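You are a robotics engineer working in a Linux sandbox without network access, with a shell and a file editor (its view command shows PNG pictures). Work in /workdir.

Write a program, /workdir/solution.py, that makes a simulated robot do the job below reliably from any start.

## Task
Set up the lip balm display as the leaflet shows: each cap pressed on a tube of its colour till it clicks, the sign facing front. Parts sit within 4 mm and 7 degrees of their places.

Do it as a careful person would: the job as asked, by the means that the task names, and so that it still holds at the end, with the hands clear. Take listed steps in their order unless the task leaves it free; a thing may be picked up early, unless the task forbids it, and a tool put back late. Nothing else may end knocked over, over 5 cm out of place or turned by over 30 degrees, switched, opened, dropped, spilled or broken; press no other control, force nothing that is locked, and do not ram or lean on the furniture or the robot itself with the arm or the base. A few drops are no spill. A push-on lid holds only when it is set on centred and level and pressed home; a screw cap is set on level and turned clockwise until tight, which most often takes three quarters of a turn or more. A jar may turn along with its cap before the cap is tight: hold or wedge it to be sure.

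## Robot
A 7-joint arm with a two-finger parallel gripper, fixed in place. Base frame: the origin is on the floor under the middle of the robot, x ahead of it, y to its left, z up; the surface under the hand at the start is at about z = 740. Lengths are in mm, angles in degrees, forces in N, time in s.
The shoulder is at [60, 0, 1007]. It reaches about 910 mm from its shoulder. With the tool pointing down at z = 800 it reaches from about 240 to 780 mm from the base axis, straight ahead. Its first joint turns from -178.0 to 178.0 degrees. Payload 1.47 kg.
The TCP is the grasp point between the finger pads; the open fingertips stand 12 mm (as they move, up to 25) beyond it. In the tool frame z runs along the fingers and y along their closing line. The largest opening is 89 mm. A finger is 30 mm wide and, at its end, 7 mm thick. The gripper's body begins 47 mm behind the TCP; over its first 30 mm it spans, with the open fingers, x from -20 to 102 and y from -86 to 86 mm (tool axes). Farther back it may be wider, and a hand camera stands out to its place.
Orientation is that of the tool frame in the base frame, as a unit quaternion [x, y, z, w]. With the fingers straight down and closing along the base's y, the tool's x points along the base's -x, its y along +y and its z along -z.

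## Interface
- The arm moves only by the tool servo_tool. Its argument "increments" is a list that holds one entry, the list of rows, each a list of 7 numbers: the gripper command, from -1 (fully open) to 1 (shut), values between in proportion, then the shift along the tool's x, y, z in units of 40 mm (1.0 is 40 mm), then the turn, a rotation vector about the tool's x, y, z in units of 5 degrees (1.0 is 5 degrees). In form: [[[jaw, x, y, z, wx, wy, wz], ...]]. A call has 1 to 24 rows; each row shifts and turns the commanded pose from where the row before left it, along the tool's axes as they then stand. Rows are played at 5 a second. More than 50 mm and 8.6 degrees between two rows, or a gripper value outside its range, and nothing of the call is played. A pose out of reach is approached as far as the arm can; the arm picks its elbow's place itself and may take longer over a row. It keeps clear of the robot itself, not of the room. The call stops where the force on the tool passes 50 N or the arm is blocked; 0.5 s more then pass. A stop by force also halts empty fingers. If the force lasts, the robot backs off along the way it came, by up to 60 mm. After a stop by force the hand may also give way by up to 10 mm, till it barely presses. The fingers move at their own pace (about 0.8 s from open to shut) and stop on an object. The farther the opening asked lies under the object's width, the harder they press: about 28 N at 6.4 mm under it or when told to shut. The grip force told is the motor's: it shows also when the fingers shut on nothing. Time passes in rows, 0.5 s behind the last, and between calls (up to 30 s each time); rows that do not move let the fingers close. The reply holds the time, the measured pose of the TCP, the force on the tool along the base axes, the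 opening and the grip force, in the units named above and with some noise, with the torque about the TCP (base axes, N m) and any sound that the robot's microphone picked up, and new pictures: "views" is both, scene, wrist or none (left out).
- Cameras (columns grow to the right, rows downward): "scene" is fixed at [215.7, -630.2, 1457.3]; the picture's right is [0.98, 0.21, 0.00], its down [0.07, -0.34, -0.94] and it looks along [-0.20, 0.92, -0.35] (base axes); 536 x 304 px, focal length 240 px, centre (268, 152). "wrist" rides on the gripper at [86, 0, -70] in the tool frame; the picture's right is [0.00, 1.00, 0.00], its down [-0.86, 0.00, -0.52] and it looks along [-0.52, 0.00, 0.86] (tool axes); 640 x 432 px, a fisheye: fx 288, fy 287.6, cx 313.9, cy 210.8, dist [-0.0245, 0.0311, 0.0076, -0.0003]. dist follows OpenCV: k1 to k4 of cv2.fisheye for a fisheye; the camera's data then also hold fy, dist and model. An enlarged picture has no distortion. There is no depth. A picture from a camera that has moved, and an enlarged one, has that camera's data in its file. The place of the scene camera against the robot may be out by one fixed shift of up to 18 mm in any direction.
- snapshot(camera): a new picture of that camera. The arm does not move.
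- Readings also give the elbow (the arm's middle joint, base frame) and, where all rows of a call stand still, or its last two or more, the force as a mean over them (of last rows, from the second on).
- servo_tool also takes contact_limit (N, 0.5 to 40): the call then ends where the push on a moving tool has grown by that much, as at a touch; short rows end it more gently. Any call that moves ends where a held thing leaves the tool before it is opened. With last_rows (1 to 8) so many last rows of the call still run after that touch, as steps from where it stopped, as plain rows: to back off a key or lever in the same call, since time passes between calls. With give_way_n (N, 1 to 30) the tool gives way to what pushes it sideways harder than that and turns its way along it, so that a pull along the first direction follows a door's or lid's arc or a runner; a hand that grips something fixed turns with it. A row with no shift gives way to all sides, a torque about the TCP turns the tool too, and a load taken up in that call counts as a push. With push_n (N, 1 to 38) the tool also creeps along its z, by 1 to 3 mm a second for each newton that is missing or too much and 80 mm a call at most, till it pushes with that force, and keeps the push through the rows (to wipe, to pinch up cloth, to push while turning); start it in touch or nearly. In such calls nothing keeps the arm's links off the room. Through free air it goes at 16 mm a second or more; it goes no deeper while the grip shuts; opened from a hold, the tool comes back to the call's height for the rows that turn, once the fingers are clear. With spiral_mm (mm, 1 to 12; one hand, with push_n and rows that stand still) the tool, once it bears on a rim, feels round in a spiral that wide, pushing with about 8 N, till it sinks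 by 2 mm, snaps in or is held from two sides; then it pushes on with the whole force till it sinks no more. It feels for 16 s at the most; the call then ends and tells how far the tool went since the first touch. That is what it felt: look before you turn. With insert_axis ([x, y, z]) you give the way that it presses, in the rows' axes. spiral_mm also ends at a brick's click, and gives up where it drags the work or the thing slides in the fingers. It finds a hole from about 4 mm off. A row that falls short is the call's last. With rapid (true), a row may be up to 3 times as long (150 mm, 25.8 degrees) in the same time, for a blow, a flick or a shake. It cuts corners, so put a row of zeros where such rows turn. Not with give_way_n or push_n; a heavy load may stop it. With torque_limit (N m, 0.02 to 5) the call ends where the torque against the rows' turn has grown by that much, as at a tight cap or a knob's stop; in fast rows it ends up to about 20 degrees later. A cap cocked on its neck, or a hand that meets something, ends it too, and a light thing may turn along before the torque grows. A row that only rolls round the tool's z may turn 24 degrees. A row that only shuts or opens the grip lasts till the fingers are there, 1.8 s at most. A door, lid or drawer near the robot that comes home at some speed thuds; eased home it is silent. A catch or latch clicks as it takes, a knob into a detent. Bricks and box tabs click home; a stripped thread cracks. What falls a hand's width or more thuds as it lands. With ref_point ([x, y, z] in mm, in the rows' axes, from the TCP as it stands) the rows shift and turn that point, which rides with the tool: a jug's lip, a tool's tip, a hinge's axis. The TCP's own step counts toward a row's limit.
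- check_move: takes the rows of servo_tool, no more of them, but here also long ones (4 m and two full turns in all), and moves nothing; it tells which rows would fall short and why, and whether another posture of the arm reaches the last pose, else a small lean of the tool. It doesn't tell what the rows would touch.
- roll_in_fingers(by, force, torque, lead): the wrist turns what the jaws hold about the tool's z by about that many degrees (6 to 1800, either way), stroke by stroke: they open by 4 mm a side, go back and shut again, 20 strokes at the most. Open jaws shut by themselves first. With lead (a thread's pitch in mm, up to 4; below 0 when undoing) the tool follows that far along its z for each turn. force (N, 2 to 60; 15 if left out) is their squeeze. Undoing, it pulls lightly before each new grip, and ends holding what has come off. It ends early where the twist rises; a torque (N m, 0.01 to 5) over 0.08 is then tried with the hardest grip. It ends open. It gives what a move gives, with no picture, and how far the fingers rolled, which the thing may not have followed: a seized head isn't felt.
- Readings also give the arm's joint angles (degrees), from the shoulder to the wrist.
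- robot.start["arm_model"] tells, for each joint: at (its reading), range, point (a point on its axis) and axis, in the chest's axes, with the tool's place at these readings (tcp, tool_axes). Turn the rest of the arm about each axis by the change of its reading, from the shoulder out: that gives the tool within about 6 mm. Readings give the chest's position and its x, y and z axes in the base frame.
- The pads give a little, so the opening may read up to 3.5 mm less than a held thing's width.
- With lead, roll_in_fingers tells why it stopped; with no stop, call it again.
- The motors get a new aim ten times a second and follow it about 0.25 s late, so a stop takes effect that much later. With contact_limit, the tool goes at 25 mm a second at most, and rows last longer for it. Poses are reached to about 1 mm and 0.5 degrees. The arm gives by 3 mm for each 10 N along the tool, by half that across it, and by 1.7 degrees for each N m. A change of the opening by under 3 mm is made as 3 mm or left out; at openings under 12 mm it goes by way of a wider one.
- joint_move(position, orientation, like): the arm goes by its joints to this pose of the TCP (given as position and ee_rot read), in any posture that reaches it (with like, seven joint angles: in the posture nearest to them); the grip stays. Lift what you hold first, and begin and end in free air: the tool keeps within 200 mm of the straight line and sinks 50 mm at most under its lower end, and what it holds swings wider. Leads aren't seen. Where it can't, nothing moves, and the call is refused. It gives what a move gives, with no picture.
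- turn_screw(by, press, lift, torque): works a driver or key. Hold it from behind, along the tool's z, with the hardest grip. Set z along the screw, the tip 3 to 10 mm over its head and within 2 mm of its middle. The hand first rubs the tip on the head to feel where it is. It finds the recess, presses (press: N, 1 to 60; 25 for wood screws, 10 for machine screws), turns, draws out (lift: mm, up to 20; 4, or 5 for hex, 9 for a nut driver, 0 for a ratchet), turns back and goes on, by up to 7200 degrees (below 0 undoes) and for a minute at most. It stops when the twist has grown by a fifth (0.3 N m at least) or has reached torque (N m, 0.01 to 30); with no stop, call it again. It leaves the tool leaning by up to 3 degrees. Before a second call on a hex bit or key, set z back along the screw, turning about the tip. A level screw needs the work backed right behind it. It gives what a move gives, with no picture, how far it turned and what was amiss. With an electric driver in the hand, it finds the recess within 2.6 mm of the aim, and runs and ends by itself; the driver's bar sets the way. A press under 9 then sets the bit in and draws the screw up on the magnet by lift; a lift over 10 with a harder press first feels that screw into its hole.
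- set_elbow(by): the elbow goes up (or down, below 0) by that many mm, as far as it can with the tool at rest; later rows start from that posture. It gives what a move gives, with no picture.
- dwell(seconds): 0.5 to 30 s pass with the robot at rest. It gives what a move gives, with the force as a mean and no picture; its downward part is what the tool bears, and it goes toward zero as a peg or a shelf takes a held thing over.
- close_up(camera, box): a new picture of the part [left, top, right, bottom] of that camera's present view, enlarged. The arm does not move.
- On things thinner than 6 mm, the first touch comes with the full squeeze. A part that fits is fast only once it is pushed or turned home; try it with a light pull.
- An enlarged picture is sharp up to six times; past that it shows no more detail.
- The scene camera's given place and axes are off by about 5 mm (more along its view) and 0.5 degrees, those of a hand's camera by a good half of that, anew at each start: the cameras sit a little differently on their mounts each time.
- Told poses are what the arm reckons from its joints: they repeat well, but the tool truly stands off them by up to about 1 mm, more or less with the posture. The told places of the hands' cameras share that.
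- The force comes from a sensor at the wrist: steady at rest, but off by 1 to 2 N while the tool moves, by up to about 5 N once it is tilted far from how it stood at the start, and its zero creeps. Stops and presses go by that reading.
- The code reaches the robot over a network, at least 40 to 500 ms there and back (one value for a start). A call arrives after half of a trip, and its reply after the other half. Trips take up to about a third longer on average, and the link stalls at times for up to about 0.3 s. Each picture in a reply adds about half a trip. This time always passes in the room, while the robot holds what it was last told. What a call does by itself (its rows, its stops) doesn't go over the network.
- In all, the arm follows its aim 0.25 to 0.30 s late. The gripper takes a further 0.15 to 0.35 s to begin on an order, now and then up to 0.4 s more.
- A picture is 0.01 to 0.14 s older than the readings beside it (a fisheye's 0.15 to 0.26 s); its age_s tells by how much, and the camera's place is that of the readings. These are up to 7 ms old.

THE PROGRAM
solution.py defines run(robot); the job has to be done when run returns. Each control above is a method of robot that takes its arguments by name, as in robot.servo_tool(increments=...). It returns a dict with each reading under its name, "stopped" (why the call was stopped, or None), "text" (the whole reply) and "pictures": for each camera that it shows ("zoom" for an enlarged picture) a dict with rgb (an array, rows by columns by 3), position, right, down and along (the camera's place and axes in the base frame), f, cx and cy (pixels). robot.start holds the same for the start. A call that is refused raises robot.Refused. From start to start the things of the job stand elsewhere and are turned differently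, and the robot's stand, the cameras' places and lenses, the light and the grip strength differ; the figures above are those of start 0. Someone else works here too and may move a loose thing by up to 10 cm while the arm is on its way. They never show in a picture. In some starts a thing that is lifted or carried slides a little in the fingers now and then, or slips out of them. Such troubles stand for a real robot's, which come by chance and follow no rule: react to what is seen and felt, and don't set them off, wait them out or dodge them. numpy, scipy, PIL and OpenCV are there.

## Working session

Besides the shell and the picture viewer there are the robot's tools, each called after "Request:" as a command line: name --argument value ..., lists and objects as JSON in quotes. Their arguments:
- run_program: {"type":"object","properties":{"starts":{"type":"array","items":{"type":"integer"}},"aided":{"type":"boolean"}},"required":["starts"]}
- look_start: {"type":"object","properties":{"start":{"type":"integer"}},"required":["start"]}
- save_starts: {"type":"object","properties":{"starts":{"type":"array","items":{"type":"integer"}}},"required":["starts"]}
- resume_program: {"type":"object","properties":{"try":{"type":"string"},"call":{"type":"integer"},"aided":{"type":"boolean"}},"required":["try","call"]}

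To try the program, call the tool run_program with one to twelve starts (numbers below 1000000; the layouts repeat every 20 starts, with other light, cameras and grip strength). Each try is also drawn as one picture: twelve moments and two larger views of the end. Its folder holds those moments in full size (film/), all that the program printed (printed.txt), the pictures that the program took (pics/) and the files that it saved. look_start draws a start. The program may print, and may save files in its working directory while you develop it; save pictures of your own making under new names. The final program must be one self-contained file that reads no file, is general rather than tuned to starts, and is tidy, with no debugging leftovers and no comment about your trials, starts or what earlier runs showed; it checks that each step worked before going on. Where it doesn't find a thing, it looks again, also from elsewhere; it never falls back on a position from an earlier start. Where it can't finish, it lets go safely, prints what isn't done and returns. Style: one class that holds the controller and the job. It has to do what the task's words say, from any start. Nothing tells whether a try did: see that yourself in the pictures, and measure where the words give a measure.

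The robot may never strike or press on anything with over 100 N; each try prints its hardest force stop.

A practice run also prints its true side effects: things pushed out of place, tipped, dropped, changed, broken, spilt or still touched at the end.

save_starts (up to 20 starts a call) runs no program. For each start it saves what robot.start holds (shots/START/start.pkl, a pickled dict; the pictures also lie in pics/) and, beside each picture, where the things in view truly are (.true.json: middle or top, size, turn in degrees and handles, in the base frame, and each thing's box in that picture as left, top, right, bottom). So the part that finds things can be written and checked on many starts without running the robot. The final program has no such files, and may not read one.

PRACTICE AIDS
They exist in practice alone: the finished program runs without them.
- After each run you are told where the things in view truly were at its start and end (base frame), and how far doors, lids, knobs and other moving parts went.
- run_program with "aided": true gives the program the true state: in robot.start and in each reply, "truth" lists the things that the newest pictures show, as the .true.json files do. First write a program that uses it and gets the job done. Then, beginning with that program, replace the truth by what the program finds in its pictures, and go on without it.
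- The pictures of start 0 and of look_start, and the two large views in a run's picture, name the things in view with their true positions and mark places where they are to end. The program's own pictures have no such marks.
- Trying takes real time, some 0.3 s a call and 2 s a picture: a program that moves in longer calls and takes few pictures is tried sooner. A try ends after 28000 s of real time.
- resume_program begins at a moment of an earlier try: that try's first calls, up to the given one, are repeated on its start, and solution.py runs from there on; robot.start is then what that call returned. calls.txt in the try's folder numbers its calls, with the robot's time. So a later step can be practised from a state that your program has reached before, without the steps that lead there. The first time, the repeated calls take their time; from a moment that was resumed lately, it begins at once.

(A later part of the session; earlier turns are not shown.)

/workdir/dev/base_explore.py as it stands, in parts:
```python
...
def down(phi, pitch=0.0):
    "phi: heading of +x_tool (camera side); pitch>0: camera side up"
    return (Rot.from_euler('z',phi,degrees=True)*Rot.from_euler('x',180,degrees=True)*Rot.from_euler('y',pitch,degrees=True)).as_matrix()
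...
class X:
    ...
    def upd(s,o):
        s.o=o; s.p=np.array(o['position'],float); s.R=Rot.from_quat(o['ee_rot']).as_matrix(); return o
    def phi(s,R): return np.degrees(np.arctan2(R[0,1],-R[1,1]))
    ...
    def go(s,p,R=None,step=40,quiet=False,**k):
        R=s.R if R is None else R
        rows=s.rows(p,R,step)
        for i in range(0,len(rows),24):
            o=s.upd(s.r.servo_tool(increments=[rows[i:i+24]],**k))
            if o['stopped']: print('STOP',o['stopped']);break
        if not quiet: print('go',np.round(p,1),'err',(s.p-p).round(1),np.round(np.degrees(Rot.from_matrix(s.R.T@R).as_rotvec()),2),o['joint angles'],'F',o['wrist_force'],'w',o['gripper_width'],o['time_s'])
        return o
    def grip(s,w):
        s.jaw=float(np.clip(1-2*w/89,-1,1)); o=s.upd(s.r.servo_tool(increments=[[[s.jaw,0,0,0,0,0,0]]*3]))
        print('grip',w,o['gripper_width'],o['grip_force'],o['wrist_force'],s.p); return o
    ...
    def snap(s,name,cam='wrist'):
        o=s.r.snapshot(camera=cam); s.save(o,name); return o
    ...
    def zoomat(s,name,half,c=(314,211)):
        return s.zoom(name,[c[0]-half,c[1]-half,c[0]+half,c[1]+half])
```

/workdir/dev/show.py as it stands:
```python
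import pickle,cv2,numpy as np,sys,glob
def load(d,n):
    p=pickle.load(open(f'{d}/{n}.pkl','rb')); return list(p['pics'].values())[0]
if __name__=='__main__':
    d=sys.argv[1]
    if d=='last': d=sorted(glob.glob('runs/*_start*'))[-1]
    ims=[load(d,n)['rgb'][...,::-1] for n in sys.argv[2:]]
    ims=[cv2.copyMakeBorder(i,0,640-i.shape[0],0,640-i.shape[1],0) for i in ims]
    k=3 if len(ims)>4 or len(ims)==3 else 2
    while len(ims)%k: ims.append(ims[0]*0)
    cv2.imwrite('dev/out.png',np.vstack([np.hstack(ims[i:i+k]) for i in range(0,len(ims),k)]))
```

Request:
run_program --starts '[0]' --aided true

```text
start 0: the program ran to its end; ended at 56 s after 40 calls; force stops 0; side effects: none; picture: runs/007_start0/film.png
truly, at the start (base frame, mm): display stand middle [365.0, 326.0, 766.0], turned -143.0 degrees; mint lip balm middle [205.0, 370.0, 776.0], turned -90.0 degrees; rose lip balm middle [140.0, 349.0, 776.0], turned -65.0 degrees; honey lip balm middle [190.0, 436.0, 776.0], turned -40.0 degrees; mint lip balm middle [180.0, 326.0, 776.0], turned -15.0 degrees; rose lip balm middle [230.0, 413.0, 776.0], turned 10.0 degrees; honey lip balm middle [165.0, 392.0, 776.0], turned 35.0 degrees; sign post middle [543.0, 265.0, 806.0], turned -42.0 degrees; sign post middle [588.0, 225.0, 806.0], turned -132.0 degrees; display sign middle [590.0, 272.0, 781.0], turned -42.0 degrees; balm cap middle [385.0, 122.0, 757.0], turned 131.0 degrees; balm cap middle [490.0, 154.0, 757.0], turned 131.0 degrees; balm cap middle [452.0, 121.0, 757.0], turned 131.0 degrees; balm cap middle [460.0, 188.0, 757.0], turned 131.0 degrees; balm cap middle [420.0, 170.0, 757.0], turned -45.0 degrees; balm cap middle [400.0, 91.0, 757.0], turned 29.0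 degrees
truly, at the end (base frame, mm): display stand middle [365.0, 326.0, 766.0], turned -143.0 degrees; mint lip balm middle [205.0, 370.0, 776.0], turned -90.0 degrees; rose lip balm middle [140.0, 349.0, 776.0], turned -65.0 degrees; mint lip balm middle [180.0, 326.0, 776.0], turned -15.0 degrees; honey lip balm middle [165.0, 392.0, 776.0], turned 35.0 degrees; sign post middle [543.0, 265.0, 806.0], turned -42.0 degrees; sign post middle [588.0, 225.0, 806.0], turned -132.0 degrees; display sign middle [590.0, 272.0, 781.0], turned -42.0 degrees; balm cap middle [385.0, 122.0, 757.0], turned 131.0 degrees; balm cap middle [490.0, 154.0, 757.0], turned 131.0 degrees; balm cap middle [452.0, 121.0, 757.0], turned 131.0 degrees; balm cap middle [460.0, 188.0, 757.0], turned 131.0 degrees; balm cap middle [420.0, 170.0, 757.0], turned -45.0 degrees; balm cap middle [400.0, 91.0, 757.0], turned 29.0 degrees; cap board middle [437.0, 138.0, 746.0], turned -49.0 degrees; sign holder middle [576.0, 257.0, 749.0], turned -42.0 degrees
, 0.0, 0.001] [35.5, -4.1, 0.9, 133.2, 0.1, 51.0, 36.2]
[0.  0.9 0. ] [-0.3  0.4  0.1] [1.0, 0.002, -0.001, 0.001] [35.6, -4.0, 0.9, 133.1, 0.1, 51.0, 36.3]
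[0.  1.2 0. ] [-0.2 -0.1  0.1] [1.0, 0.002, 0.0, 0.0] [35.6, -4.0, 0.9, 133.1, 0.1, 51.0, 36.3]
[0.  1.5 0. ] [-0.2 -0.4  0.1] [1.0, 0.002, 0.0, 0.001] [35.6, -4.0, 0.9, 133.1, 0.1, 51.0, 36.3]
up/down
[ 0.   1.5 10. ] [-0.3 -0.5  0. ] [1.0, 0.002, 0.0, 0.0] [35.5, -4.9, 1.0, 132.3, 0.1, 52.7, 36.2]
[0.  1.5 0. ] [ 0.5  0.1 -0.4] [1.0, 0.002, -0.001, 0.001] [35.4, -3.8, 1.0, 132.9, 0.1, 51.0, 36.3]
[ 0.   1.5 10. ] [ 0.3 -0.2 -0.1] [1.0, 0.002, 0.0, 0.0] [35.4, -4.9, 1.1, 132.2, 0.1, 52.7, 36.2]
[0.  1.5 0. ] [-0.4  0.  -0.2] [1.0, 0.002, -0.001, 0.001] [35.3, -3.9, 1.2, 133.0, 0.1, 51.0, 36.3]
[ 0.   1.5 10. ] [ 0.1 -0.1 -0.1] [1.0, 0.001, 0.0, 0.0] [35.3, -4.8, 1.2, 132.2, 0.1, 52.6, 36.3]
[0.  1.5 0. ] [-0.2  0.3  0.3] [1.0, 0.002, -0.001, 0.001] [35.2, -4.0, 1.3, 133.0, 0.1, 51.1, 36.3]
slow
[ 0.   1.5 10. ] [0.4 0.6 0.4] [1.0, 0.002, 0.0, 0.0] [35.2, -4.8, 1.3, 132.1, 0.1, 52.7, 36.3]
[0.  1.5 0. ] [ 0.4  0.6 -0.2] [1.0, 0.002, -0.001, 0.001] [35.1, -3.8, 1.4, 132.9, 0.1, 51.0, 36.3]
[ 0.   1.5 10. ] [-0.2  0.  -0.2] [1.0, 0.002, 0.0, 0.0] [35.1, -4.8, 1.4, 132.2, 0.1, 52.7, 36.3]
[0.  1.5 0. ] [-0.   0.3  0.2] [1.0, 0.002, -0.001, 0.001] [35.0, -3.9, 1.5, 132.9, 0.1, 51.1, 36.3]
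[ 0.   1.5 10. ] [-0.1  0.1  0.2] [1.0, 0.002, 0.0, 0.0] [35.0, -4.9, 1.5, 132.3, 0.2, 52.7, 36.2]
[0.  1.5 0. ] [0.4 0.4 0. ] [1.0, 0.002, -0.001, 0.001] [34.9, -3.9, 1.6, 132.9, 0.1, 51.0, 36.3]
down
[ 0.   1.5 -2. ] [0.3 0.4 0. ] [1.0, 0.002, -0.001, 0.001] [34.9, -3.7, 1.6, 133.1, 0.1, 50.7, 36.3]
[ 0.   1.5 -4. ] [0.6 0.5 0.1] [1.0, 0.002, -0.001, 0.001] [34.9, -3.4, 1.6, 133.2, 0.1, 50.3, 36.3]
[ 0.   1.5 -6. ] [0.6 0.6 0.1] [1.0, 0.002, -0.001, 0.001] [34.9, -3.3, 1.6, 133.3, 0.1, 50.0, 36.3]
[ 0.   1.5 -8. ] [ 0.6  0.4 -0.1] [1.0, 0.002, -0.001, 0.001] [34.9, -3.1, 1.6, 133.5, 0.1, 49.7, 36.3]
[  0.    1.5 -10. ] [0.6 0.5 0.1] [1.0, 0.002, -0.001, 0.001] [34.9, -2.9, 1.7, 133.7, 0.1, 49.3, 36.3]
[  0.    1.5 -12. ] [0.6 0.5 0.1] [1.0, 0.002, -0.001, 0.001] [34.8, -2.7, 1.7, 133.8, 0.1, 49.0, 36.3]
lim
[  0.    1.5 -17. ] [0.2 0.4 0. ] [1.0, 0.002, -0.001, 0.001] [34.8, -2.2, 1.7, 134.2, 0.1, 48.1, 36.3]
[  0.    1.5 -22. ] [-0.   0.5 -0.1] [1.0, 0.002, -0.001, 0.001] [34.8, -1.7, 1.7, 134.6, 0.1, 47.2, 36.4]
[  0.    1.5 -27. ] [ 0.8 -0.3 -0.2] [1.0, 0.002, -0.001, 0.001] [34.7, -1.2, 1.7, 135.0, 0.0, 46.3, 36.2]
```

```bash
cd /workdir; head -24 runs/007_start0/printed.txt
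```

```text
go [400 250 900] err [-0.3 -0.1  0.3] [0.11 0.11 0.  ] [35.5, -4.1, 0.8, 133.2, 0.1, 51.0, 36.2] F [-0.1, 0.1, 0.2] w 88.9 7.0
[0.2 0.  0. ] [-0.2  0.4  0.3] [1.0, 0.002, 0.0, 0.0] [35.5, -4.1, 0.8, 133.2, 0.1, 51.0, 36.2]
[0.4 0.  0. ] [-0.3  0.5  0.3] [1.0, 0.002, 0.0, 0.0] [35.5, -4.0, 0.8, 133.1, 0.1, 51.0, 36.1]
[0.6 0.  0. ] [0.4 0.6 0.2] [1.0, 0.002, 0.0, 0.001] [35.5, -3.9, 0.8, 133.0, 0.1, 51.0, 36.1]
[0.8 0.  0. ] [0.2 0.6 0.2] [1.0, 0.002, 0.0, 0.001] [35.5, -3.9, 0.8, 133.0, 0.1, 51.0, 36.1]
[1. 0. 0.] [0.  0.6 0.2] [1.0, 0.002, 0.0, 0.001] [35.5, -3.9, 0.8, 133.0, 0.1, 51.0, 36.1]
[1.2 0.  0. ] [-0.2  0.6  0.2] [1.0, 0.002, 0.0, 0.001] [35.5, -3.9, 0.8, 133.0, 0.1, 51.0, 36.1]
[1. 0. 0.] [0.  0.6 0.2] [1.0, 0.002, 0.0, 0.001] [35.5, -3.9, 0.8, 133.0, 0.1, 51.0, 36.1]
[0.8 0.  0. ] [0.2 0.6 0.2] [1.0, 0.002, 0.0, 0.001] [35.5, -3.9, 0.8, 133.0, 0.1, 51.0, 36.1]
[0.6 0.  0. ] [0.4 0.6 0.2] [1.0, 0.002, 0.0, 0.001] [35.5, -3.9, 0.8, 133.0, 0.1, 51.0, 36.1]
[0.4 0.  0. ] [0.6 0.6 0.2] [1.0, 0.002, 0.0, 0.001] [35.5, -3.9, 0.8, 133.0, 0.1, 51.0, 36.1]
[0.2 0.  0. ] [0.8 0.6 0.2] [1.0, 0.002, 0.0, 0.001] [35.5, -3.9, 0.8, 133.0, 0.1, 51.0, 36.1]
[0. 0. 0.] [-0.   0.3  0.2] [1.0, 0.002, 0.0, 0.0] [35.5, -4.1, 0.9, 133.2, 0.1, 51.0, 36.2]
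[0.  0.3 0. ] [-0.  -0.   0.1] [1.0, 0.002, 0.0, 0.001] [35.5, -4.1, 0.9, 133.2, 0.1, 51.0, 36.2]
[0.  0.6 0. ] [ 0.1 -0.3  0.1] [1.0, 0.002, 0.0, 0.001] [35.5, -4.1, 0.9, 133.2, 0.1, 51.0, 36.2]
[0.  0.9 0. ] [-0.3  0.4  0.1] [1.0, 0.002, -0.001, 0.001] [35.6, -4.0, 0.9, 133.1, 0.1, 51.0, 36.3]
[0.  1.2 0. ] [-0.2 -0.1  0.1] [1.0, 0.002, 0.0, 0.0] [35.6, -4.0, 0.9, 133.1, 0.1, 51.0, 36.3]
[0.  1.5 0. ] [-0.2 -0.4  0.1] [1.0, 0.002, 0.0, 0.001] [35.6, -4.0, 0.9, 133.1, 0.1, 51.0, 36.3]
up/down
[ 0.   1.5 10. ] [-0.3 -0.5  0. ] [1.0, 0.002, 0.0, 0.0] [35.5, -4.9, 1.0, 132.3, 0.1, 52.7, 36.2]
[0.  1.5 0. ] [ 0.5  0.1 -0.4] [1.0, 0.002, -0.001, 0.001] [35.4, -3.8, 1.0, 132.9, 0.1, 51.0, 36.3]
[ 0.   1.5 10. ] [ 0.3 -0.2 -0.1] [1.0, 0.002, 0.0, 0.0] [35.4, -4.9, 1.1, 132.2, 0.1, 52.7, 36.2]
[0.  1.5 0. ] [-0.4  0.  -0.2] [1.0, 0.002, -0.001, 0.001] [35.3, -3.9, 1.2, 133.0, 0.1, 51.0, 36.3]
[ 0.   1.5 10. ] [ 0.1 -0.1 -0.1] [1.0, 0.001, 0.0, 0.0] [35.3, -4.8, 1.2, 132.2, 0.1, 52.6, 36.3]
```

```bash
cd /workdir; cat > dev/vis.py <<'E'
import numpy as np, cv2, pickle
from scipy.spatial.transform import Rotation as Rot
from scipy.optimize import least_squares
def rz(a):
    c,s=np.cos(np.radians(a)),np.sin(np.radians(a)); return np.array([[c,-s,0],[s,c,0],[0,0,1]])
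class View:
    def __init__(s,pic,mount=np.zeros(7)):
        s.pic=pic; s.rgb=pic['rgb'].astype(np.float32); s.set(mount)
    def set(s,m):
        p=s.pic; R=np.array([p['right'],p['down'],p['along']]).T
        u,_,v=np.linalg.svd(R); R=u@v
        s.p=np.array(p['position'])+R@m[:3]; s.R=R@Rot.from_rotvec(np.radians(m[3:6])).as_matrix(); s.f=p['f']*(1+(m[6] if len(m)>6 else 0)/100); return s
    def project(s,P):
        q=(np.asarray(P,float)-s.p)@s.R
        return q[...,:2]/q[...,2:]*s.f+[s.pic['cx'],s.pic['cy']]
    def ray(s,uv):
        q=(np.asarray(uv,float)-[s.pic['cx'],s.pic['cy']])/s.f
        return np.concatenate([q,np.ones_like(q[...,:1])],-1)@s.R.T
    def hit(s,uv,z):
        d=s.ray(uv); return s.p+d*((z-s.p[2])/d[...,2:])
def edges(img,uv,n,reach):
    t=np.stack([-n[:,1],n[:,0]],1); ss=np.arange(-reach-1,reach+1.01,0.5)
    g=uv[:,None,None]+n[:,None,None]*ss[None,:,None,None]+t[:,None,None]*np.array([-1,0,1])[None,None,:,None]
    g=g.astype(np.float32)
    pr=cv2.remap(img,g[...,0].reshape(len(uv),-1),g[...,1].reshape(len(uv),-1),cv2.INTER_LINEAR,borderMode=cv2.BORDER_CONSTANT,borderValue=np.nan).reshape(len(uv),len(ss),3).mean(2)
    d=np.nan_to_num(pr[:,3:]-pr[:,:-3]); sm=(ss[3:]+ss[:-3])/2
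    k=np.clip(d.argmax(1),1,d.shape[1]-2); i=np.arange(len(uv))
    a,b,c=d[i,k-1],d[i,k],d[i,k+1]
    off=np.clip(0.5*(a-c)/np.minimum(a-2*b+c,-1e-6),-1,1)
    return uv+n*(sm[k]+0.5*off)[:,None],b
E
cat > dev/ba.py <<'E'
import sys; sys.path.insert(0,'dev')
from vis import *
from show import load
d=sys.argv[1]; pose0=np.array([float(v) for v in sys.argv[2:5]])
V=[View(load(d,'cal%d'%i)) for i in range(6)]
# geometry: pitch, yb, yf, zf, r, sx, sy, sh, ystep
g0=np.array([45,0,-47,770,8.7,68,48,7.4,-23,88,70,0.])
def model(g):
    P=[];N=[];K=[]
    a=np.linspace(0,2*np.pi,24,endpoint=False); c=np.stack([np.cos(a),np.sin(a),0*a],1)
    for y,z in((g[1],792),(g[2],g[3])):
        for x in(-1,0,1): P.append([x*g[0],y,z]+c*g[4]);N.append(c);K+=[0]*24
    for sx in(-1,1):
        for n in([1,0,0],[0,1,0],[-1,0,0],[0,-1,0]):
            n=np.array(n,float);t=np.array([-n[1],n[0],0])
            P.append([sx*g[5],g[6],792]+n*g[7]+t*np.linspace(-5,5,6)[:,None]);N.append(np.tile(n,(6,1)));K+=[0]*6
    def line(a,b,n,k=14):
        nonlocal K
        P.append(np.linspace(a,b,k+2)[1:-1]);N.append(np.tile(np.array(n,float),(k,1)));K+=[1]*k
    W,D=g[9],g[10]
    line([-W,D,792],[W,D,792],[0,1,0],24); line([-W,-D,g[3]],[W,-D,g[3]],[0,-1,0],24)
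    for sx in(-1,1):
        line([sx*W,g[8],792],[sx*W,D,792],[sx,0,0]); line([sx*W,-D,g[3]],[sx*W,g[8]-10,g[3]],[sx,0,0],6)
    return np.vstack(P),np.vstack(N),np.array(K)
def world(P,ps): return P@rz(ps[2]).T+[ps[0],ps[1],0]
def unpack(x): return x[:7],x[7:10],x[10:22],x[22:].reshape(-1,6)
x=np.concatenate([np.zeros(7),pose0,g0,np.zeros(36)])
for reach,free in((22,0),(12,0),(5,0),(3,0),(3,1),(2.5,1)):
    m,ps,g,dv=unpack(x); P,N,K=model(g); Pw=world(P,ps); Nw=N@rz(ps[2]).T; Tw=np.cross([0,0,1],Nw); obs=[]
    for v,e in zip(V,dv):
        v.set(m+np.r_[e,0]); uv=v.project(Pw); t=v.project(Pw+Tw)-uv; t/=np.linalg.norm(t,axis=1)[:,None]; n=np.stack([-t[:,1],t[:,0]],1)
        n*=np.sign(((v.project(Pw+Nw)-uv)*n).sum(1))[:,None]
        q,st=edges(v.rgb.sum(2)/3,uv,n,reach)
        ok=(st>8)&((K==0)|(((v.p-Pw)*Nw).sum(1)<0)); obs.append((q,n,ok))
    def res(x):
        m,ps,g,dv=unpack(x); P,N,K=model(g); Pw=world(P,ps); r=[]
        for v,e,(q,n,ok) in zip(V,dv,obs): r.append(((v.set(m+np.r_[e,0]).project(Pw)-q)*n).sum(1)[ok])
        return np.concatenate(r+[(dv*[1,1,1,5,5,5]).ravel()*(1 if free else 300),(g-g0)*np.array([.01]*9+[30,.01,1])*(1 if reach<6 else 1000),m*0.01])
    s=least_squares(res,x,loss='soft_l1',f_scale=0.5); x=s.x; m,ps,g,dv=unpack(x)
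    print(reach,free,'med',np.median(abs(s.fun[:-55])).round(3),m.round(2),ps.round(2),g.round(2))
print(dv.round(2))
ims=[]
for v,(q,n,ok) in zip(V,obs):
    im=v.pic['rgb'][...,::-1].copy()
    for a in q[ok]: cv2.circle(im,tuple(np.round(a*8).astype(int)),8,(0,255,0),-1,shift=3)
    ims.append(im)
cv2.imwrite('dev/out.png',np.vstack([np.hstack(ims[:3]),np.hstack(ims[3:])]))
E
python3 dev/ba.py runs/006_start0 365 326 -143
```

```text
22 0 med 0.646 [-1.57  1.68 -2.55 -0.04  0.1   0.34 -0.86] [ 365.05  326.52 -143.42] [ 45.06   1.75 -45.36 770.1    8.41  68.15  49.79   7.39 -23.    88.
  69.93   0.  ]
12 0 med 0.378 [-1.48  1.07 -3.3  -0.19  0.09  0.33 -0.53] [ 365.12  326.52 -143.42] [ 45.06   1.75 -45.35 769.97   8.69  68.11  49.81   7.35 -23.    88.
  69.99   0.  ]
5 0 med 0.388 [-1.36  0.92 -3.42 -0.23  0.06  0.28 -0.46] [ 365.1   326.55 -143.39] [  45.06    1.8   -45.3   769.97    8.69   68.1    49.85    7.35 -249.37
   87.99   70.      0.  ]
3 0 med 0.399 [-1.8   1.21 -3.02 -0.16  0.16  0.21 -0.65] [ 365.06  326.57 -143.29] [ 45.06   1.8  -45.29 769.94   8.69  68.1   49.85   7.35  -9.64  88.
  69.99  -0.  ]
3 1 med 0.125 [-1.39  0.36 -4.53 -0.36  0.1   0.1   0.06] [ 364.98  326.19 -143.18] [ 45.06   1.77 -45.33 770.01   8.69  68.15  49.85   7.35  15.87  88.
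  70.     0.  ]
2.5 1 med 0.132 [-1.16  0.38 -4.47 -0.36  0.06  0.17  0.04] [ 364.92  326.16 -143.28] [  45.06    1.77  -45.32  770.01    8.69   68.15   49.86    7.36 -199.11
   88.     70.      0.  ]
[[ 0.26 -0.48 -0.13 -0.02 -0.18 -0.03]
 [ 0.06  0.13  0.3  -0.02 -0.04  0.03]
 [ 0.05  0.42 -0.25  0.   -0.01  0.02]
 [-0.2  -0.08  0.21 -0.1   0.09 -0.07]
 [ 0.17 -0.04 -0.06  0.05  0.09  0.05]
 [-0.4   0.02 -0.04  0.08  0.   -0.  ]]
```

```bash
cd /workdir; cat dev/base_explore.py > solution.py; cat >> solution.py <<'E'
def rz(a):
    c,s=np.cos(np.radians(a)),np.sin(np.radians(a)); return np.array([[c,-s,0],[s,c,0],[0,0,1]])
def run(robot):
    x=X(robot); Y=-143.25
    def S(a,b,z): return rz(Y)@[a,b,z]+[365,326.2,0]
    def txt(o): print('   ',' | '.join(l for l in o['text'].split('\n') if not l.startswith(('chest','elbow','joint','ee_','time'))))
    def tr(name,near):
        o=x.snap('t'); 
        for t in o['truth']:
            if name in t['name'] and np.hypot(*(np.array(t['centre'][:2])-near[:2]))<20: print('   T',t)
    def at(p,z): return [p[0],p[1],z]
    def press(dz,**k):
        o=x.go(x.p-[0,0,dz],x.Rc,step=2,quiet=True,**k); txt(o); return o
    phi=Y-90  # camera at front
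    # tube
    t=[205,370]; x.Rc=R=down(120)
    x.go(at(t,900),R); x.grip(30); x.go(at(t,860),R); x.zoomat('tube_hover',80); x.go(at(t,805),R); x.grip(0); x.go(at(t,900),R); x.zoomat('tube_held',70)
    h=S(-45,1.8,0); x.Rc=R=down(phi)
    x.go(at(h,900),R); x.go(at(h,856),R); x.zoomat('tube_over',70); press(45,contact_limit=5); x.zoomat('tube_in',70); x.grip(30); x.go(at(h,900),R); tr('balm',h)
    # cap
    c=[385,122]; R=down(-40)
    x.go(at(c,900),R); x.go(at(c,815),R); x.zoomat('cap_hover',70); x.go(at(c,778),R); x.grip(0); x.go(at(c,900),R); x.zoomat('cap_held',60,(314,240))
    R=down(phi); x.go(at(h,900),R); x.go(at(h,870),R); x.zoomat('cap_over',60,(314,240)); press(30,contact_limit=4); x.zoomat('cap_on',60,(314,240))
    press(15,contact_limit=12); press(15,contact_limit=12); x.zoomat('cap_on2',60,(314,240)); x.grip(30); x.go(at(h,920),R); tr('',h)
    # posts
    for i,(p,phi0,phi1,sx) in enumerate([([543,265],48,Y+270,1),([588,225],48,Y,-1)]):
        R=down(phi0); x.go(at(x.p,980),x.R); x.go(at(p,980),R); x.go(at(p,925),R); x.zoomat('post_hover%d'%i,70); x.go(at(p,865),R); x.grip(0); x.go(at(p,990),R); x.zoomat('post_held%d'%i,80,(314,190))
        break
    h=S(68.1,49.9,0); x.Rc=R=down(Y+180)
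    x.go(at(h,990),R); x.go(at(h,918),R); x.zoomat('post_over',80,(314,190)); press(45,contact_limit=5); x.zoomat('post_in',80,(314,190)); x.grip(30); x.go(at(h,990),R); tr('',h)
E
```

```text
(no output)
```

Request:
run_program --starts '[0]' --aided true

```text
start 0: the program ran to its end; ended at 81 s after 50 calls; force stops 0; side effects: none; picture: runs/008_start0/film.png
truly, at the start (base frame, mm): display stand middle [365.0, 326.0, 766.0], turned -143.0 degrees; mint lip balm middle [205.0, 370.0, 776.0], turned -90.0 degrees; rose lip balm middle [140.0, 349.0, 776.0], turned -65.0 degrees; honey lip balm middle [190.0, 436.0, 776.0], turned -40.0 degrees; mint lip balm middle [180.0, 326.0, 776.0], turned -15.0 degrees; rose lip balm middle [230.0, 413.0, 776.0], turned 10.0 degrees; honey lip balm middle [165.0, 392.0, 776.0], turned 35.0 degrees; sign post middle [543.0, 265.0, 806.0], turned -42.0 degrees; sign post middle [588.0, 225.0, 806.0], turned -132.0 degrees; display sign middle [590.0, 272.0, 781.0], turned -42.0 degrees; balm cap middle [385.0, 122.0, 757.0], turned 131.0 degrees; balm cap middle [490.0, 154.0, 757.0], turned 131.0 degrees; balm cap middle [452.0, 121.0, 757.0], turned 131.0 degrees; balm cap middle [460.0, 188.0, 757.0], turned 131.0 degrees; balm cap middle [420.0, 170.0, 757.0], turned -45.0 degrees; balm cap middle [400.0, 91.0, 757.0], turned 29.0 degrees
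truly, at the end (base frame, mm): display stand middle [365.0, 326.0, 766.0], turned -143.0 degrees; mint lip balm middle [402.0, 352.0, 803.0], turned -83.0 degrees; rose lip balm middle [140.0, 349.0, 776.0], turned -65.0 degrees; honey lip balm middle [190.0, 436.0, 776.0], turned -40.0 degrees; mint lip balm middle [180.0, 326.0, 776.0], turned -15.0 degrees; rose lip balm middle [230.0, 413.0, 776.0], turned 10.0 degrees; honey lip balm middle [165.0, 392.0, 776.0], turned 35.0 degrees; sign post middle [340.0, 245.0, 824.0], turned -53.0 degrees; sign post middle [588.0, 225.0, 806.0], turned -132.0 degrees; display sign middle [590.0, 272.0, 781.0], turned -42.0 degrees; balm cap middle [402.0, 352.0, 831.0], turned -65.0 degrees; balm cap middle [490.0, 154.0, 757.0], turned 131.0 degrees; balm cap middle [452.0, 121.0, 757.0], turned 131.0 degrees; balm cap middle [460.0, 188.0, 757.0], turned 131.0 degrees; balm cap middle [420.0, 170.0, 757.0], turned -45.0 degrees; balm cap middle [400.0, 91.0, 757.0], turned 29.0 degrees
l changed by as much as was asked; the commanded pose now lies on the row's line, as far along as the tool got
    position: [402.7, 352.5, 851.1] | wrist_force: [-0.1, -0.2, 4.7] | moment: [-0.01, -0.06, 0.01] | gripper_width: 17.1 | grip_force: 28.0
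grip 30 30.0 0.1 [-0.2, 0.0, 0.1] [402.5 352.5 851.4]
go [402.1 351.7 920. ] err [-0.1 -0.7 -3.6] [-0.05 -0.1  -0.09] [38.4, 7.0, 7.5, 117.2, -1.0, 56.0, -80.3] F [-0.3, -0.3, -0.2] w 30.0 56.6
   T {'name': 'mint lip balm', 'centre': [402.0, 352.0, 803.0], 'size': [15.0, 15.0, 62.0], 'yaw': -83.0, 'tilt': 0, 'foot_top_z': [772.0, 834.0]}
   T {'name': 'balm cap', 'centre': [402.0, 352.0, 831.0], 'size': [17.0, 17.0, 18.0], 'yaw': -65.0, 'tilt': 0, 'foot_top_z': [822.0, 840.0]}
go [402. 351. 980.] err [0.7 0.3 0.5] [-0.   0.   0.1] [38.0, 3.6, 7.9, 110.4, -0.4, 66.1, -80.7] F [0.0, 0.0, 0.5] w 30.0 58.4
go [543 265 980] err [ 0.5 -0.5  0.8] [-0.09  0.21  0.01] [31.3, 15.4, -3.0, 95.1, 0.9, 69.7, -19.9] F [0.0, 0.0, 0.0] w 30.0 61.9
go [543 265 925] err [-0.6  1.3 -0.2] [-0.05  0.1   0.16] [31.1, 17.7, -2.5, 101.4, 0.9, 61.1, -19.8] F [-0.3, 0.2, 0.3] w 30.0 63.2
go [543 265 865] err [ 0.3 -0.5 -0.7] [ 0.1   0.05 -0.46] [30.8, 21.7, -2.3, 106.2, 0.9, 52.2, -19.5] F [0.1, 0.0, -0.2] w 30.0 65.2
grip 0 14.1 27.9 [0.0, 0.0, 0.3] [543.4 264.5 864.6]
go [543 265 990] err [-0.6 -0.9 -0.6] [-0.05  0.1   0.16] [30.2, 14.8, -1.7, 94.5, 0.5, 70.8, -19.8] F [0.0, 0.3, -0.2] w 14.1 69.2
go [340.3 245.5 990. ] err [ 0.5 -0.3 -0.4] [-0.04 -0.25  0.08] [38.9, -19.8, 2.0, 133.1, 0.7, 66.4, 3.7] F [0.1, 0.3, -0.2] w 14.1 72.0
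go [340.3 245.5 918. ] err [ 0.1 -0.5  0.4] [ 0.14 -0.07  0.19] [38.5, -15.3, 2.6, 141.3, 0.8, 53.9, 3.7] F [0.0, 0.1, -0.3] w 14.1 73.3
STOP stopped in row 7: the force on the tool changed by as much as was asked; the commanded pose now lies on the row's line, as far along as the tool got
    position: [340.3, 245.4, 910.4] | wrist_force: [-0.3, 0.4, -0.2] | moment: [0.02, 0.04, 0.01] | gripper_width: 14.1 | grip_force: 28.1 | stopped in row 7: the force on the tool changed by as much as was asked; the commanded pose now lies on the row's line, as far along as the tool got
grip 30 30.0 0.1 [-0.1, 0.0, 0.3] [340.5 245.4 910.7]
go [340.3 245.5 990. ] err [ 0.  -0.2 -0.5] [ 0.04 -0.11  0.19] [38.0, -19.7, 2.9, 133.0, 1.0, 66.6, 3.4] F [-0.1, -0.1, -0.5] w 30.0 79.9
   T {'name': 'sign post', 'centre': [340.0, 245.0, 824.0], 'size': [14.0, 14.0, 125.0], 'yaw': -53.0, 'tilt': 0, 'foot_top_z': [762.0, 887.0]}
```

```bash
cd /workdir; grep -v '^go' runs/008_start0/printed.txt | cut -c1-330; python3 dev/show.py last tube_held tube_over tube_in cap_held cap_over cap_on2 post_hover0 post_over post_in
```

```text
grip 30 30.4 0.0 [0.0, 0.1, 0.2] [204.8 369.6 899.7]
grip 0 15.2 27.7 [-0.2, -0.1, 0.3] [205.  370.  804.6]
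STOP stopped in row 14: the force on the tool changed by as much as was asked; the commanded pose now lies on the row's line, as far along as the tool got
    position: [401.6, 352.1, 831.7] | wrist_force: [-0.1, 0.1, 0.6] | moment: [-0.01, -0.01, 0.01] | gripper_width: 15.2 | grip_force: 28.3 | stopped in row 14: the force on the tool changed by as much as was asked; the commanded pose now lies on the row's line, as far along as the tool got
grip 30 30.0 0.1 [-0.1, 0.1, 0.1] [401.6 352.  831.7]
   T {'name': 'mint lip balm', 'centre': [402.0, 352.0, 803.0], 'size': [15.0, 15.0, 62.0], 'yaw': -83.0, 'tilt': 0, 'foot_top_z': [772.0, 834.0]}
grip 0 17.1 27.7 [-0.1, 0.1, 0.1] [384.6 121.5 777.8]
STOP stopped in row 6: the force on the tool changed by as much as was asked; the commanded pose now lies on the row's line, as far along as the tool got
    position: [403.2, 352.7, 864.0] | wrist_force: [-0.2, 0.1, 0.9] | moment: [0.0, 0.0, 0.01] | gripper_width: 17.1 | grip_force: 27.7 | stopped in row 6: the force on the tool changed by as much as was asked; the commanded pose now lies on the row's line, as far along as the tool got
STOP stopped in row 7: the force on the tool changed by as much as was asked; the commanded pose now lies on the row's line, as far along as the tool got
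    position: [403.5, 353.1, 863.2] | wrist_force: [-0.3, 0.1, 0.4] | moment: [0.0, -0.03, 0.01] | gripper_width: 17.1 | grip_force: 28.5 | stopped in row 7: the force on the tool changed by as much as was asked; the commanded pose now lies on the row's line, as far along as the tool got
    position: [402.7, 352.5, 851.1] | wrist_force: [-0.1, -0.2, 4.7] | moment: [-0.01, -0.06, 0.01] | gripper_width: 17.1 | grip_force: 28.0
grip 30 30.0 0.1 [-0.2, 0.0, 0.1] [402.5 352.5 851.4]
   T {'name': 'mint lip balm', 'centre': [402.0, 352.0, 803.0], 'size': [15.0, 15.0, 62.0], 'yaw': -83.0, 'tilt': 0, 'foot_top_z': [772.0, 834.0]}
   T {'name': 'balm cap', 'centre': [402.0, 352.0, 831.0], 'size': [17.0, 17.0, 18.0], 'yaw': -65.0, 'tilt': 0, 'foot_top_z': [822.0, 840.0]}
grip 0 14.1 27.9 [0.0, 0.0, 0.3] [543.4 264.5 864.6]
STOP stopped in row 7: the force on the tool changed by as much as was asked; the commanded pose now lies on the row's line, as far along as the tool got
    position: [340.3, 245.4, 910.4] | wrist_force: [-0.3, 0.4, -0.2] | moment: [0.02, 0.04, 0.01] | gripper_width: 14.1 | grip_force: 28.1 | stopped in row 7: the force on the tool changed by as much as was asked; the commanded pose now lies on the row's line, as far along as the tool got
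grip 30 30.0 0.1 [-0.1, 0.0, 0.3] [340.5 245.4 910.7]
   T {'name': 'sign post', 'centre': [340.0, 245.0, 824.0], 'size': [14.0, 14.0, 125.0], 'yaw': -53.0, 'tilt': 0, 'foot_top_z': [762.0, 887.0]}
```

View /workdir/dev/out.png

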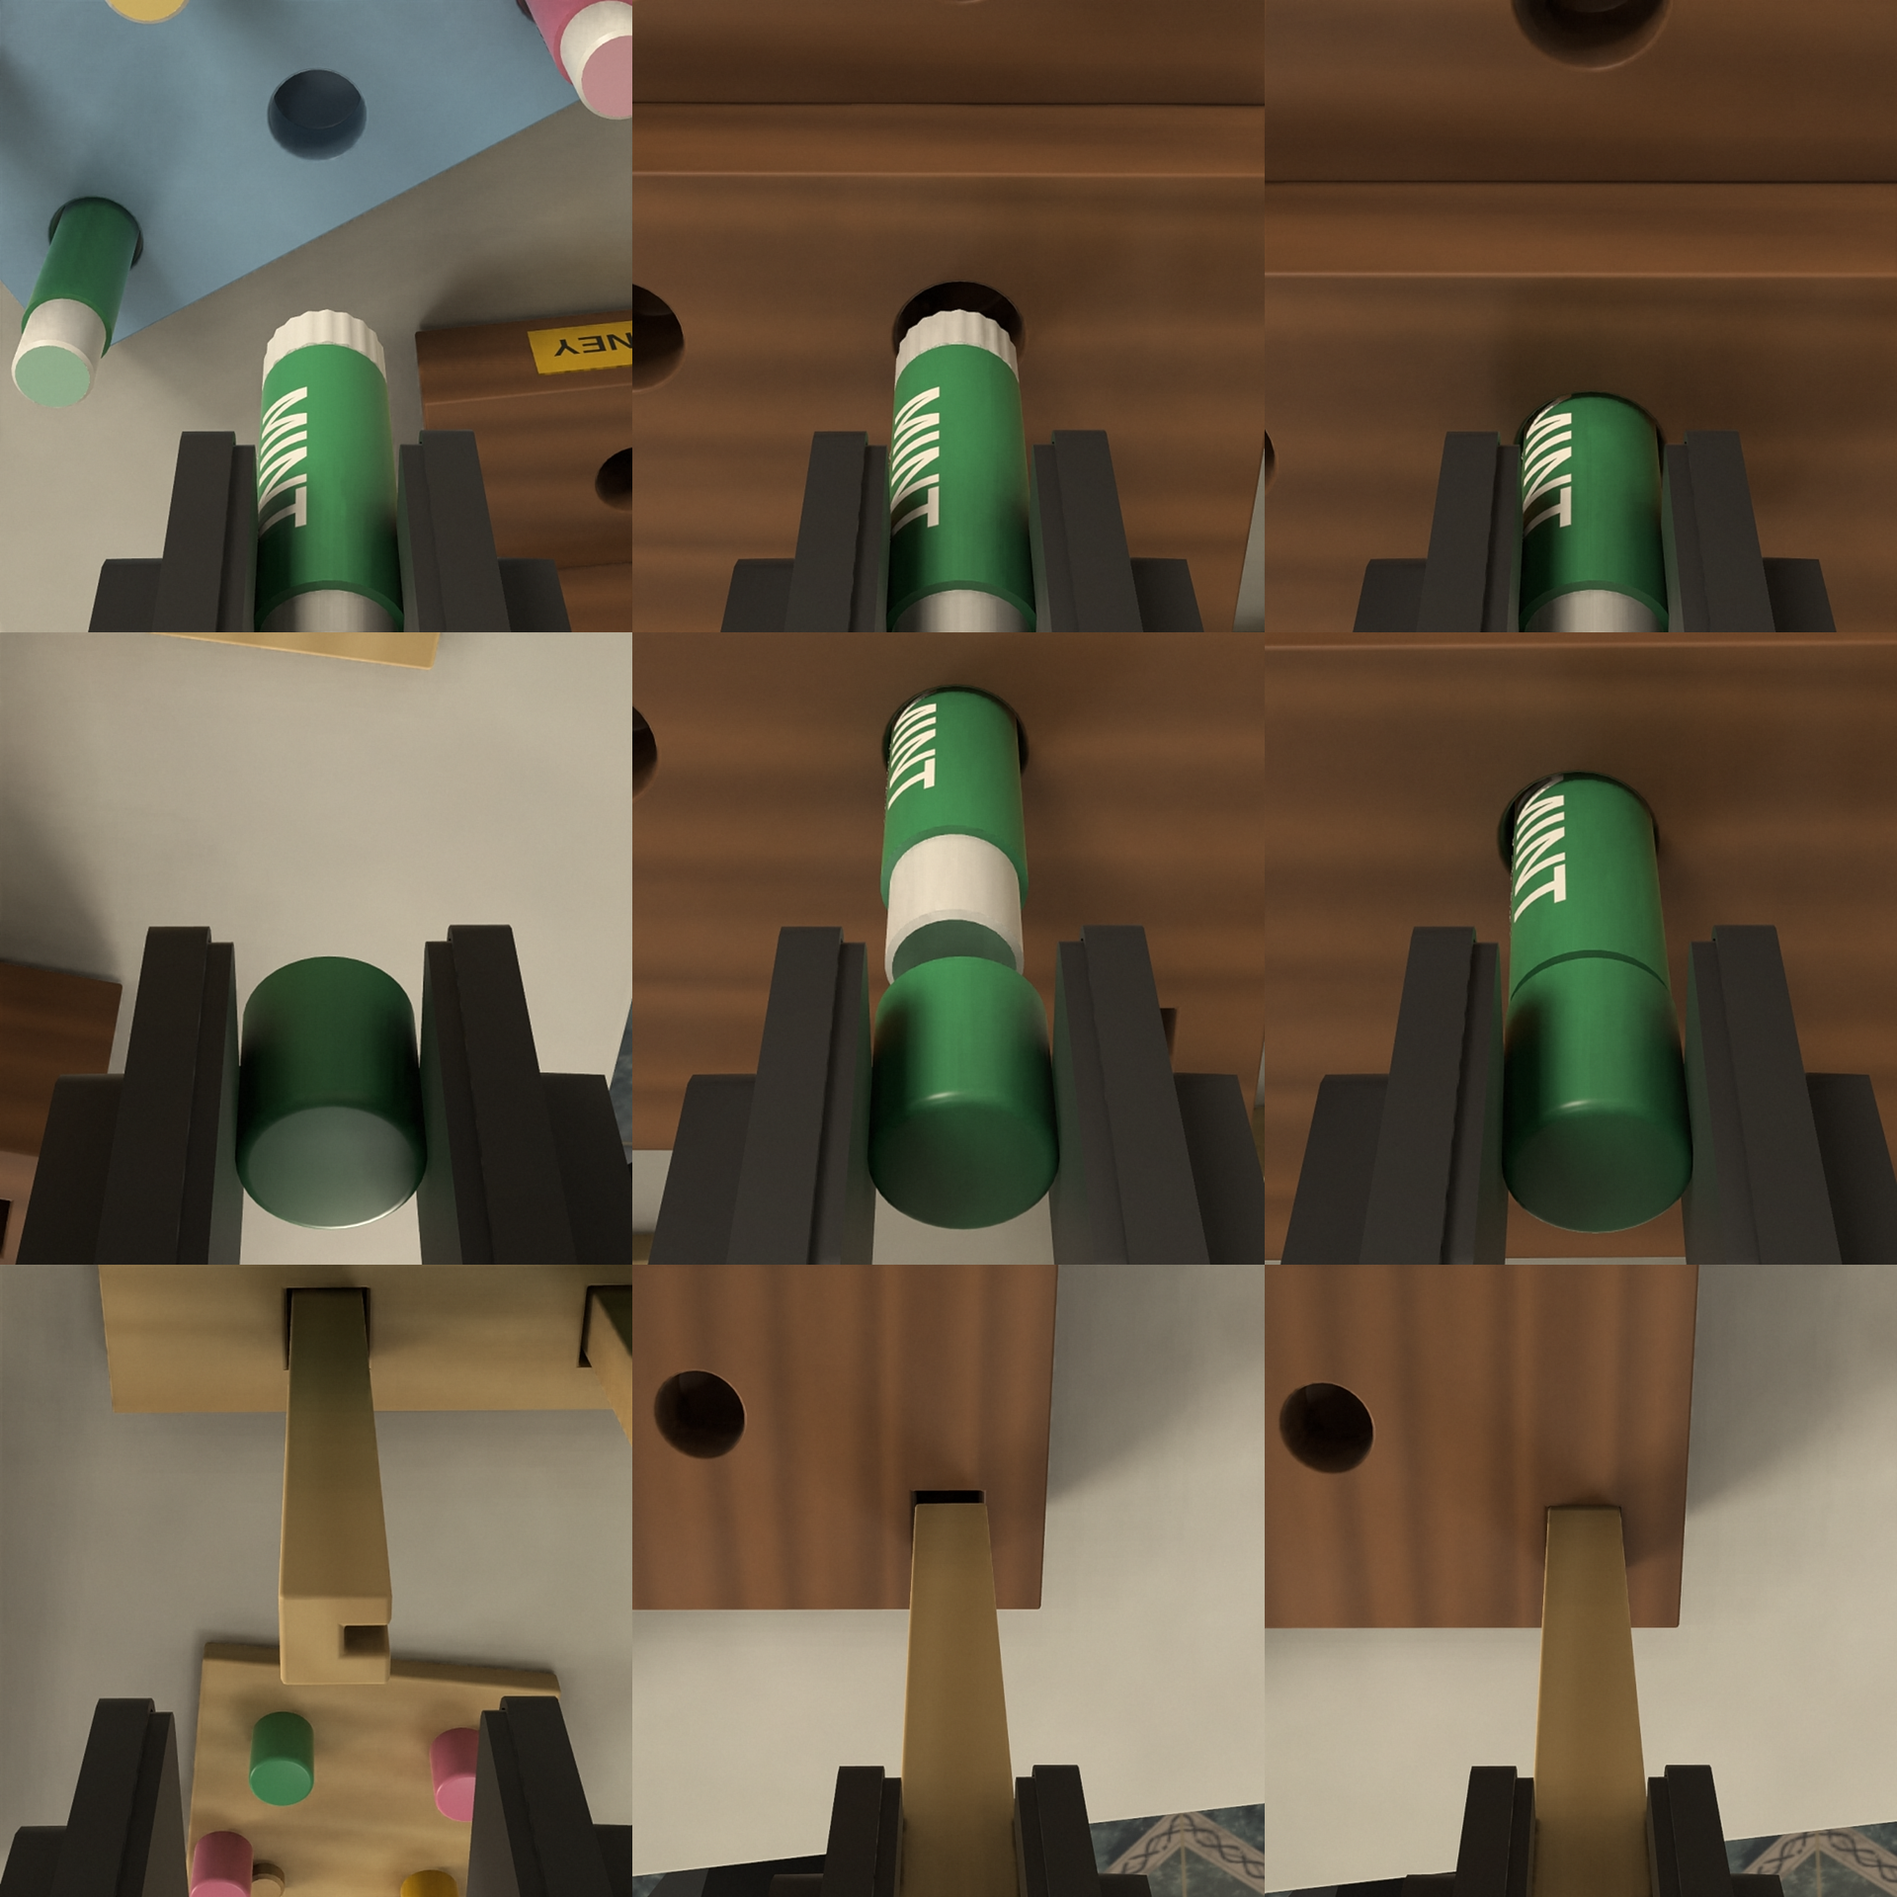

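```bash
cd /workdir; sed -n 26,36p runs/008_start0/calls.txt | tr '\n' ';'; cat dev/base_explore.py > solution.py; cat >> solution.py <<'E'
def rz(a):
    c,s=np.cos(np.radians(a)),np.sin(np.radians(a)); return np.array([[c,-s,0],[s,c,0],[0,0,1]])
def run(robot):
    x=X(robot); Y=-143.25; x.jaw=1.0
    def S(a,b,z): return rz(Y)@[a,b,z]+[365,326.2,0]
    def txt(o): print('   ',' | '.join(l[:90] for l in o['text'].split('\n') if not l.startswith(('chest','elbow','joint','ee_','time'))), [k for k in o if k not in robot.start])
    def tr(name,near):
        o=x.snap('t'); 
        for t in o['truth']:
            if name in t['name'] and np.hypot(*(np.array(t['centre'][:2])-near[:2]))<20: print('   T',t)
    def at(p,z): return [p[0],p[1],z]
    def press(dz,**k):
        n=int(np.ceil(dz/2))
        o=x.upd(robot.servo_tool(increments=[[[x.jaw,0,0,dz/n/40,0,0,0]]*n],**k)); txt(o); return o
    h=S(-45,1.8,0)
    for i in range(6): press(1.5)
    x.zoomat('cap_on2',60,(314,240)); x.grip(30); x.go(at(h,920),x.R); tr('',h)
    for i,(p,phi0,phi1,sx) in enumerate([([543,265],48,Y+270,1),([588,225],-42,Y+90,-1)]):
        R=down(phi0); x.go(at(x.p,990),x.R); x.go(at(p,990),R); x.go(at(p,925),R); x.zoomat('post_hover%d'%i,70); x.go(at(p,865),R); x.grip(0); x.go(at(p,990),R); x.zoomat('post_held%d'%i,80,(314,190))
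        h=S(68.1*sx,49.9,0); R=down(phi1)
        x.go(at(h,990),R); x.go(at(h,918),R); x.zoomat('post_over%d'%i,80,(314,190)); 
        o=press(40,contact_limit=5)
        if x.p[2]>890:
            o=x.upd(robot.servo_tool(increments=[[[x.jaw,0,0,0,0,0,0]]*5],push_n=8,spiral_mm=3)); txt(o)
        x.zoomat('post_in%d'%i,80,(314,190)); x.grip(30); x.go(at(h,990),R); tr('',h)
    p=[590,272]; R=down(-42); x.go(at(p,990),R); x.go(at(p,880),R); x.zoomat('sign_hover',140); x.go(at(p,818),R); x.grip(0); x.go(at(p,990),R); x.zoomat('sign_held',140); x.snap('sign_heldw')
    h=S(0,49.9,0); R=down(Y+180); x.go(at(h,990),R); x.go(at(h,965),R); x.zoomat('sign_over',140); x.snap('sign_overw')
    press(30,contact_limit=4); x.zoomat('sign_in',140)
E
```

```text
26 45.0 s close_up;27 47.2 s servo_tool;28 47.6 s close_up;29 50.0 s servo_tool;30 52.5 s servo_tool;31 52.8 s close_up;32 55.3 s servo_tool;33 56.6 s servo_tool;34 57.0 s snapshot;35 58.4 s servo_tool;36 61.9 s servo_tool;
```

Request:
resume_program --try "008_start0" --call 31 --aided true

```text
start 0: the program ran to its end; ended at 146 s after 58 calls; force stops 0; side effects: balm sign is still touched; picture: runs/009_start0/film.png
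truly, at the start (base frame, mm): display stand middle [365.0, 326.0, 766.0], turned -143.0 degrees; mint lip balm middle [205.0, 370.0, 776.0], turned -90.0 degrees; rose lip balm middle [140.0, 349.0, 776.0], turned -65.0 degrees; honey lip balm middle [190.0, 436.0, 776.0], turned -40.0 degrees; mint lip balm middle [180.0, 326.0, 776.0], turned -15.0 degrees; rose lip balm middle [230.0, 413.0, 776.0], turned 10.0 degrees; honey lip balm middle [165.0, 392.0, 776.0], turned 35.0 degrees; sign post middle [543.0, 265.0, 806.0], turned -42.0 degrees; sign post middle [588.0, 225.0, 806.0], turned -132.0 degrees; display sign middle [590.0, 272.0, 781.0], turned -42.0 degrees; balm cap middle [385.0, 122.0, 757.0], turned 131.0 degrees; balm cap middle [490.0, 154.0, 757.0], turned 131.0 degrees; balm cap middle [452.0, 121.0, 757.0], turned 131.0 degrees; balm cap middle [460.0, 188.0, 757.0], turned 131.0 degrees; balm cap middle [420.0, 170.0, 757.0], turned -45.0 degrees; balm cap middle [400.0, 91.0, 757.0], turned 29.0 degrees
truly, at the end (base frame, mm): display stand middle [365.0, 326.0, 766.0], turned -143.0 degrees; mint lip balm middle [402.0, 352.0, 803.0], turned -87.0 degrees; rose lip balm middle [140.0, 349.0, 776.0], turned -65.0 degrees; honey lip balm middle [190.0, 436.0, 776.0], turned -40.0 degrees; mint lip balm middle [180.0, 326.0, 776.0], turned -15.0 degrees; rose lip balm middle [230.0, 413.0, 776.0], turned 10.0 degrees; honey lip balm middle [165.0, 392.0, 776.0], turned 35.0 degrees; sign post middle [341.0, 245.0, 825.0], turned 37.0 degrees; sign post middle [449.0, 327.0, 824.0], turned -143.0 degrees; display sign middle [395.0, 285.0, 898.0], turned 37.0 degrees; balm cap middle [402.0, 352.0, 830.0], turned -73.0 degrees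; balm cap middle [490.0, 154.0, 757.0], turned 131.0 degrees; balm cap middle [452.0, 121.0, 757.0], turned 131.0 degrees; balm cap middle [460.0, 188.0, 757.0], turned 131.0 degrees; balm cap middle [420.0, 170.0, 757.0], turned -45.0 degrees; balm cap middle [400.0, 91.0, 757.0], turned 29.0 degrees
0] err [-0.1 -0.8  0.3] [ 0.11 -0.04  0.06] [26.5, 19.7, -4.3, 87.7, 1.5, 72.8, 64.1] F [-0.1, 0.1, 0.0] w 14.1 106.9
go [449.4 327.  990. ] err [-0.2  0.6 -0.3] [-0.26  0.26 -0.14] [38.3, 6.4, 1.8, 105.6, 0.0, 67.7, 93.5] F [0.0, -0.3, -0.2] w 14.1 109.5
go [449.4 327.  918. ] err [0.6 0.1 1.1] [-0.21 -0.15 -0.14] [38.1, 10.0, 2.0, 112.9, -0.5, 56.9, 93.7] F [0.1, 0.3, 0.0] w 14.1 110.8
    position: [450.2, 327.2, 911.2] | wrist_force: [-0.2, 0.2, 0.4] | moment: [-0.08, 0.05, 0.02] | gripper_width: 14.1 | grip_force: 27.6 | stopped in row 6: the force on the tool changed by as much as was asked; the commanded pos ["joints allow a turn about the tool's z of", 'stopped in row 6']
    position: [449.4, 327.3, 882.0] | wrist_force: [-0.4, 0.2, 0.5] | mean force: [-1.34, -0.41, 5.34] | moment: [-0.05, -0.02, 0.02] | gripper_width: 14.1 | grip_force: 27.4 | the tool went since the first touch: [-1.3, -0.3, -29.5] | stopped in row 5: it sank and bears again, or is held from two sides; the commanded pose i ['mean force', "joints allow a turn about the tool's z of", 'the tool went since the first touch', 'stopped in row 5']
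grip 30 30.0 0.1 [-0.2, 0.2, 0.0] [449.4 327.4 882. ]
go [449.4 327.  990. ] err [ 0.2 -0.6  0. ] [-0.36  0.05 -0.14] [37.5, 6.3, 2.5, 105.6, -0.2, 67.8, 93.6] F [0.1, 0.4, 0.3] w 30.0 124.8
   T {'name': 'sign post', 'centre': [449.0, 327.0, 824.0], 'size': [14.0, 14.0, 125.0], 'yaw': -143.0, 'tilt': 0, 'foot_top_z': [762.0, 887.0]}
go [590 272 990] err [ 0.6  0.8 -0.4] [ 0.23  0.28 -0.09] [27.9, 24.8, -1.0, 80.2, 0.6, 75.2, 68.9] F [0.1, 0.6, 0.0] w 30.0 127.0
go [590 272 880] err [0.2 0.2 0.4] [ 0.28 -0.23  0.42] [28.1, 28.9, -0.9, 92.3, 0.0, 59.0, 68.9] F [-0.1, 0.2, 0.1] w 30.0 128.4
go [590 272 818] err [-1.1 -0.7  0. ] [ 0.04  0.11 -0.2 ] [27.8, 33.4, -0.8, 96.1, 0.7, 50.5, 68.9] F [-0.3, 0.3, 0.1] w 30.0 130.4
grip 0 2.7 24.8 [-0.1, 0.1, 0.3] [589.7 271.6 817.7]
go [590 272 990] err [-0.9 -0.6 -0.2] [ 0.15  0.07 -0.09] [27.8, 24.2, -0.9, 81.1, 0.5, 74.8, 69.0] F [-0.1, 0.1, -0.7] w 2.7 134.5
go [394.9 286.2 990. ] err [-0.4  0.5 -1.2] [ 0.04 -0.47 -0.13] [30.9, -6.8, 9.3, 120.8, 1.1, 65.4, 3.2] F [0.2, 0.3, -0.1] w 2.7 139.0
go [394.9 286.2 965. ] err [ 0.6 -0.2  0.5] [0.29 0.22 0.23] [30.8, -5.1, 9.5, 122.8, 0.6, 62.4, 2.9] F [0.3, 0.2, 0.2] w 2.7 140.1
    position: [395.7, 285.9, 935.1] | wrist_force: [0.1, 0.4, -0.2] | moment: [-0.05, 0.01, 0.03] | gripper_width: 2.7 | grip_force: 24.8 ["joints allow a turn about the tool's z of"]
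```

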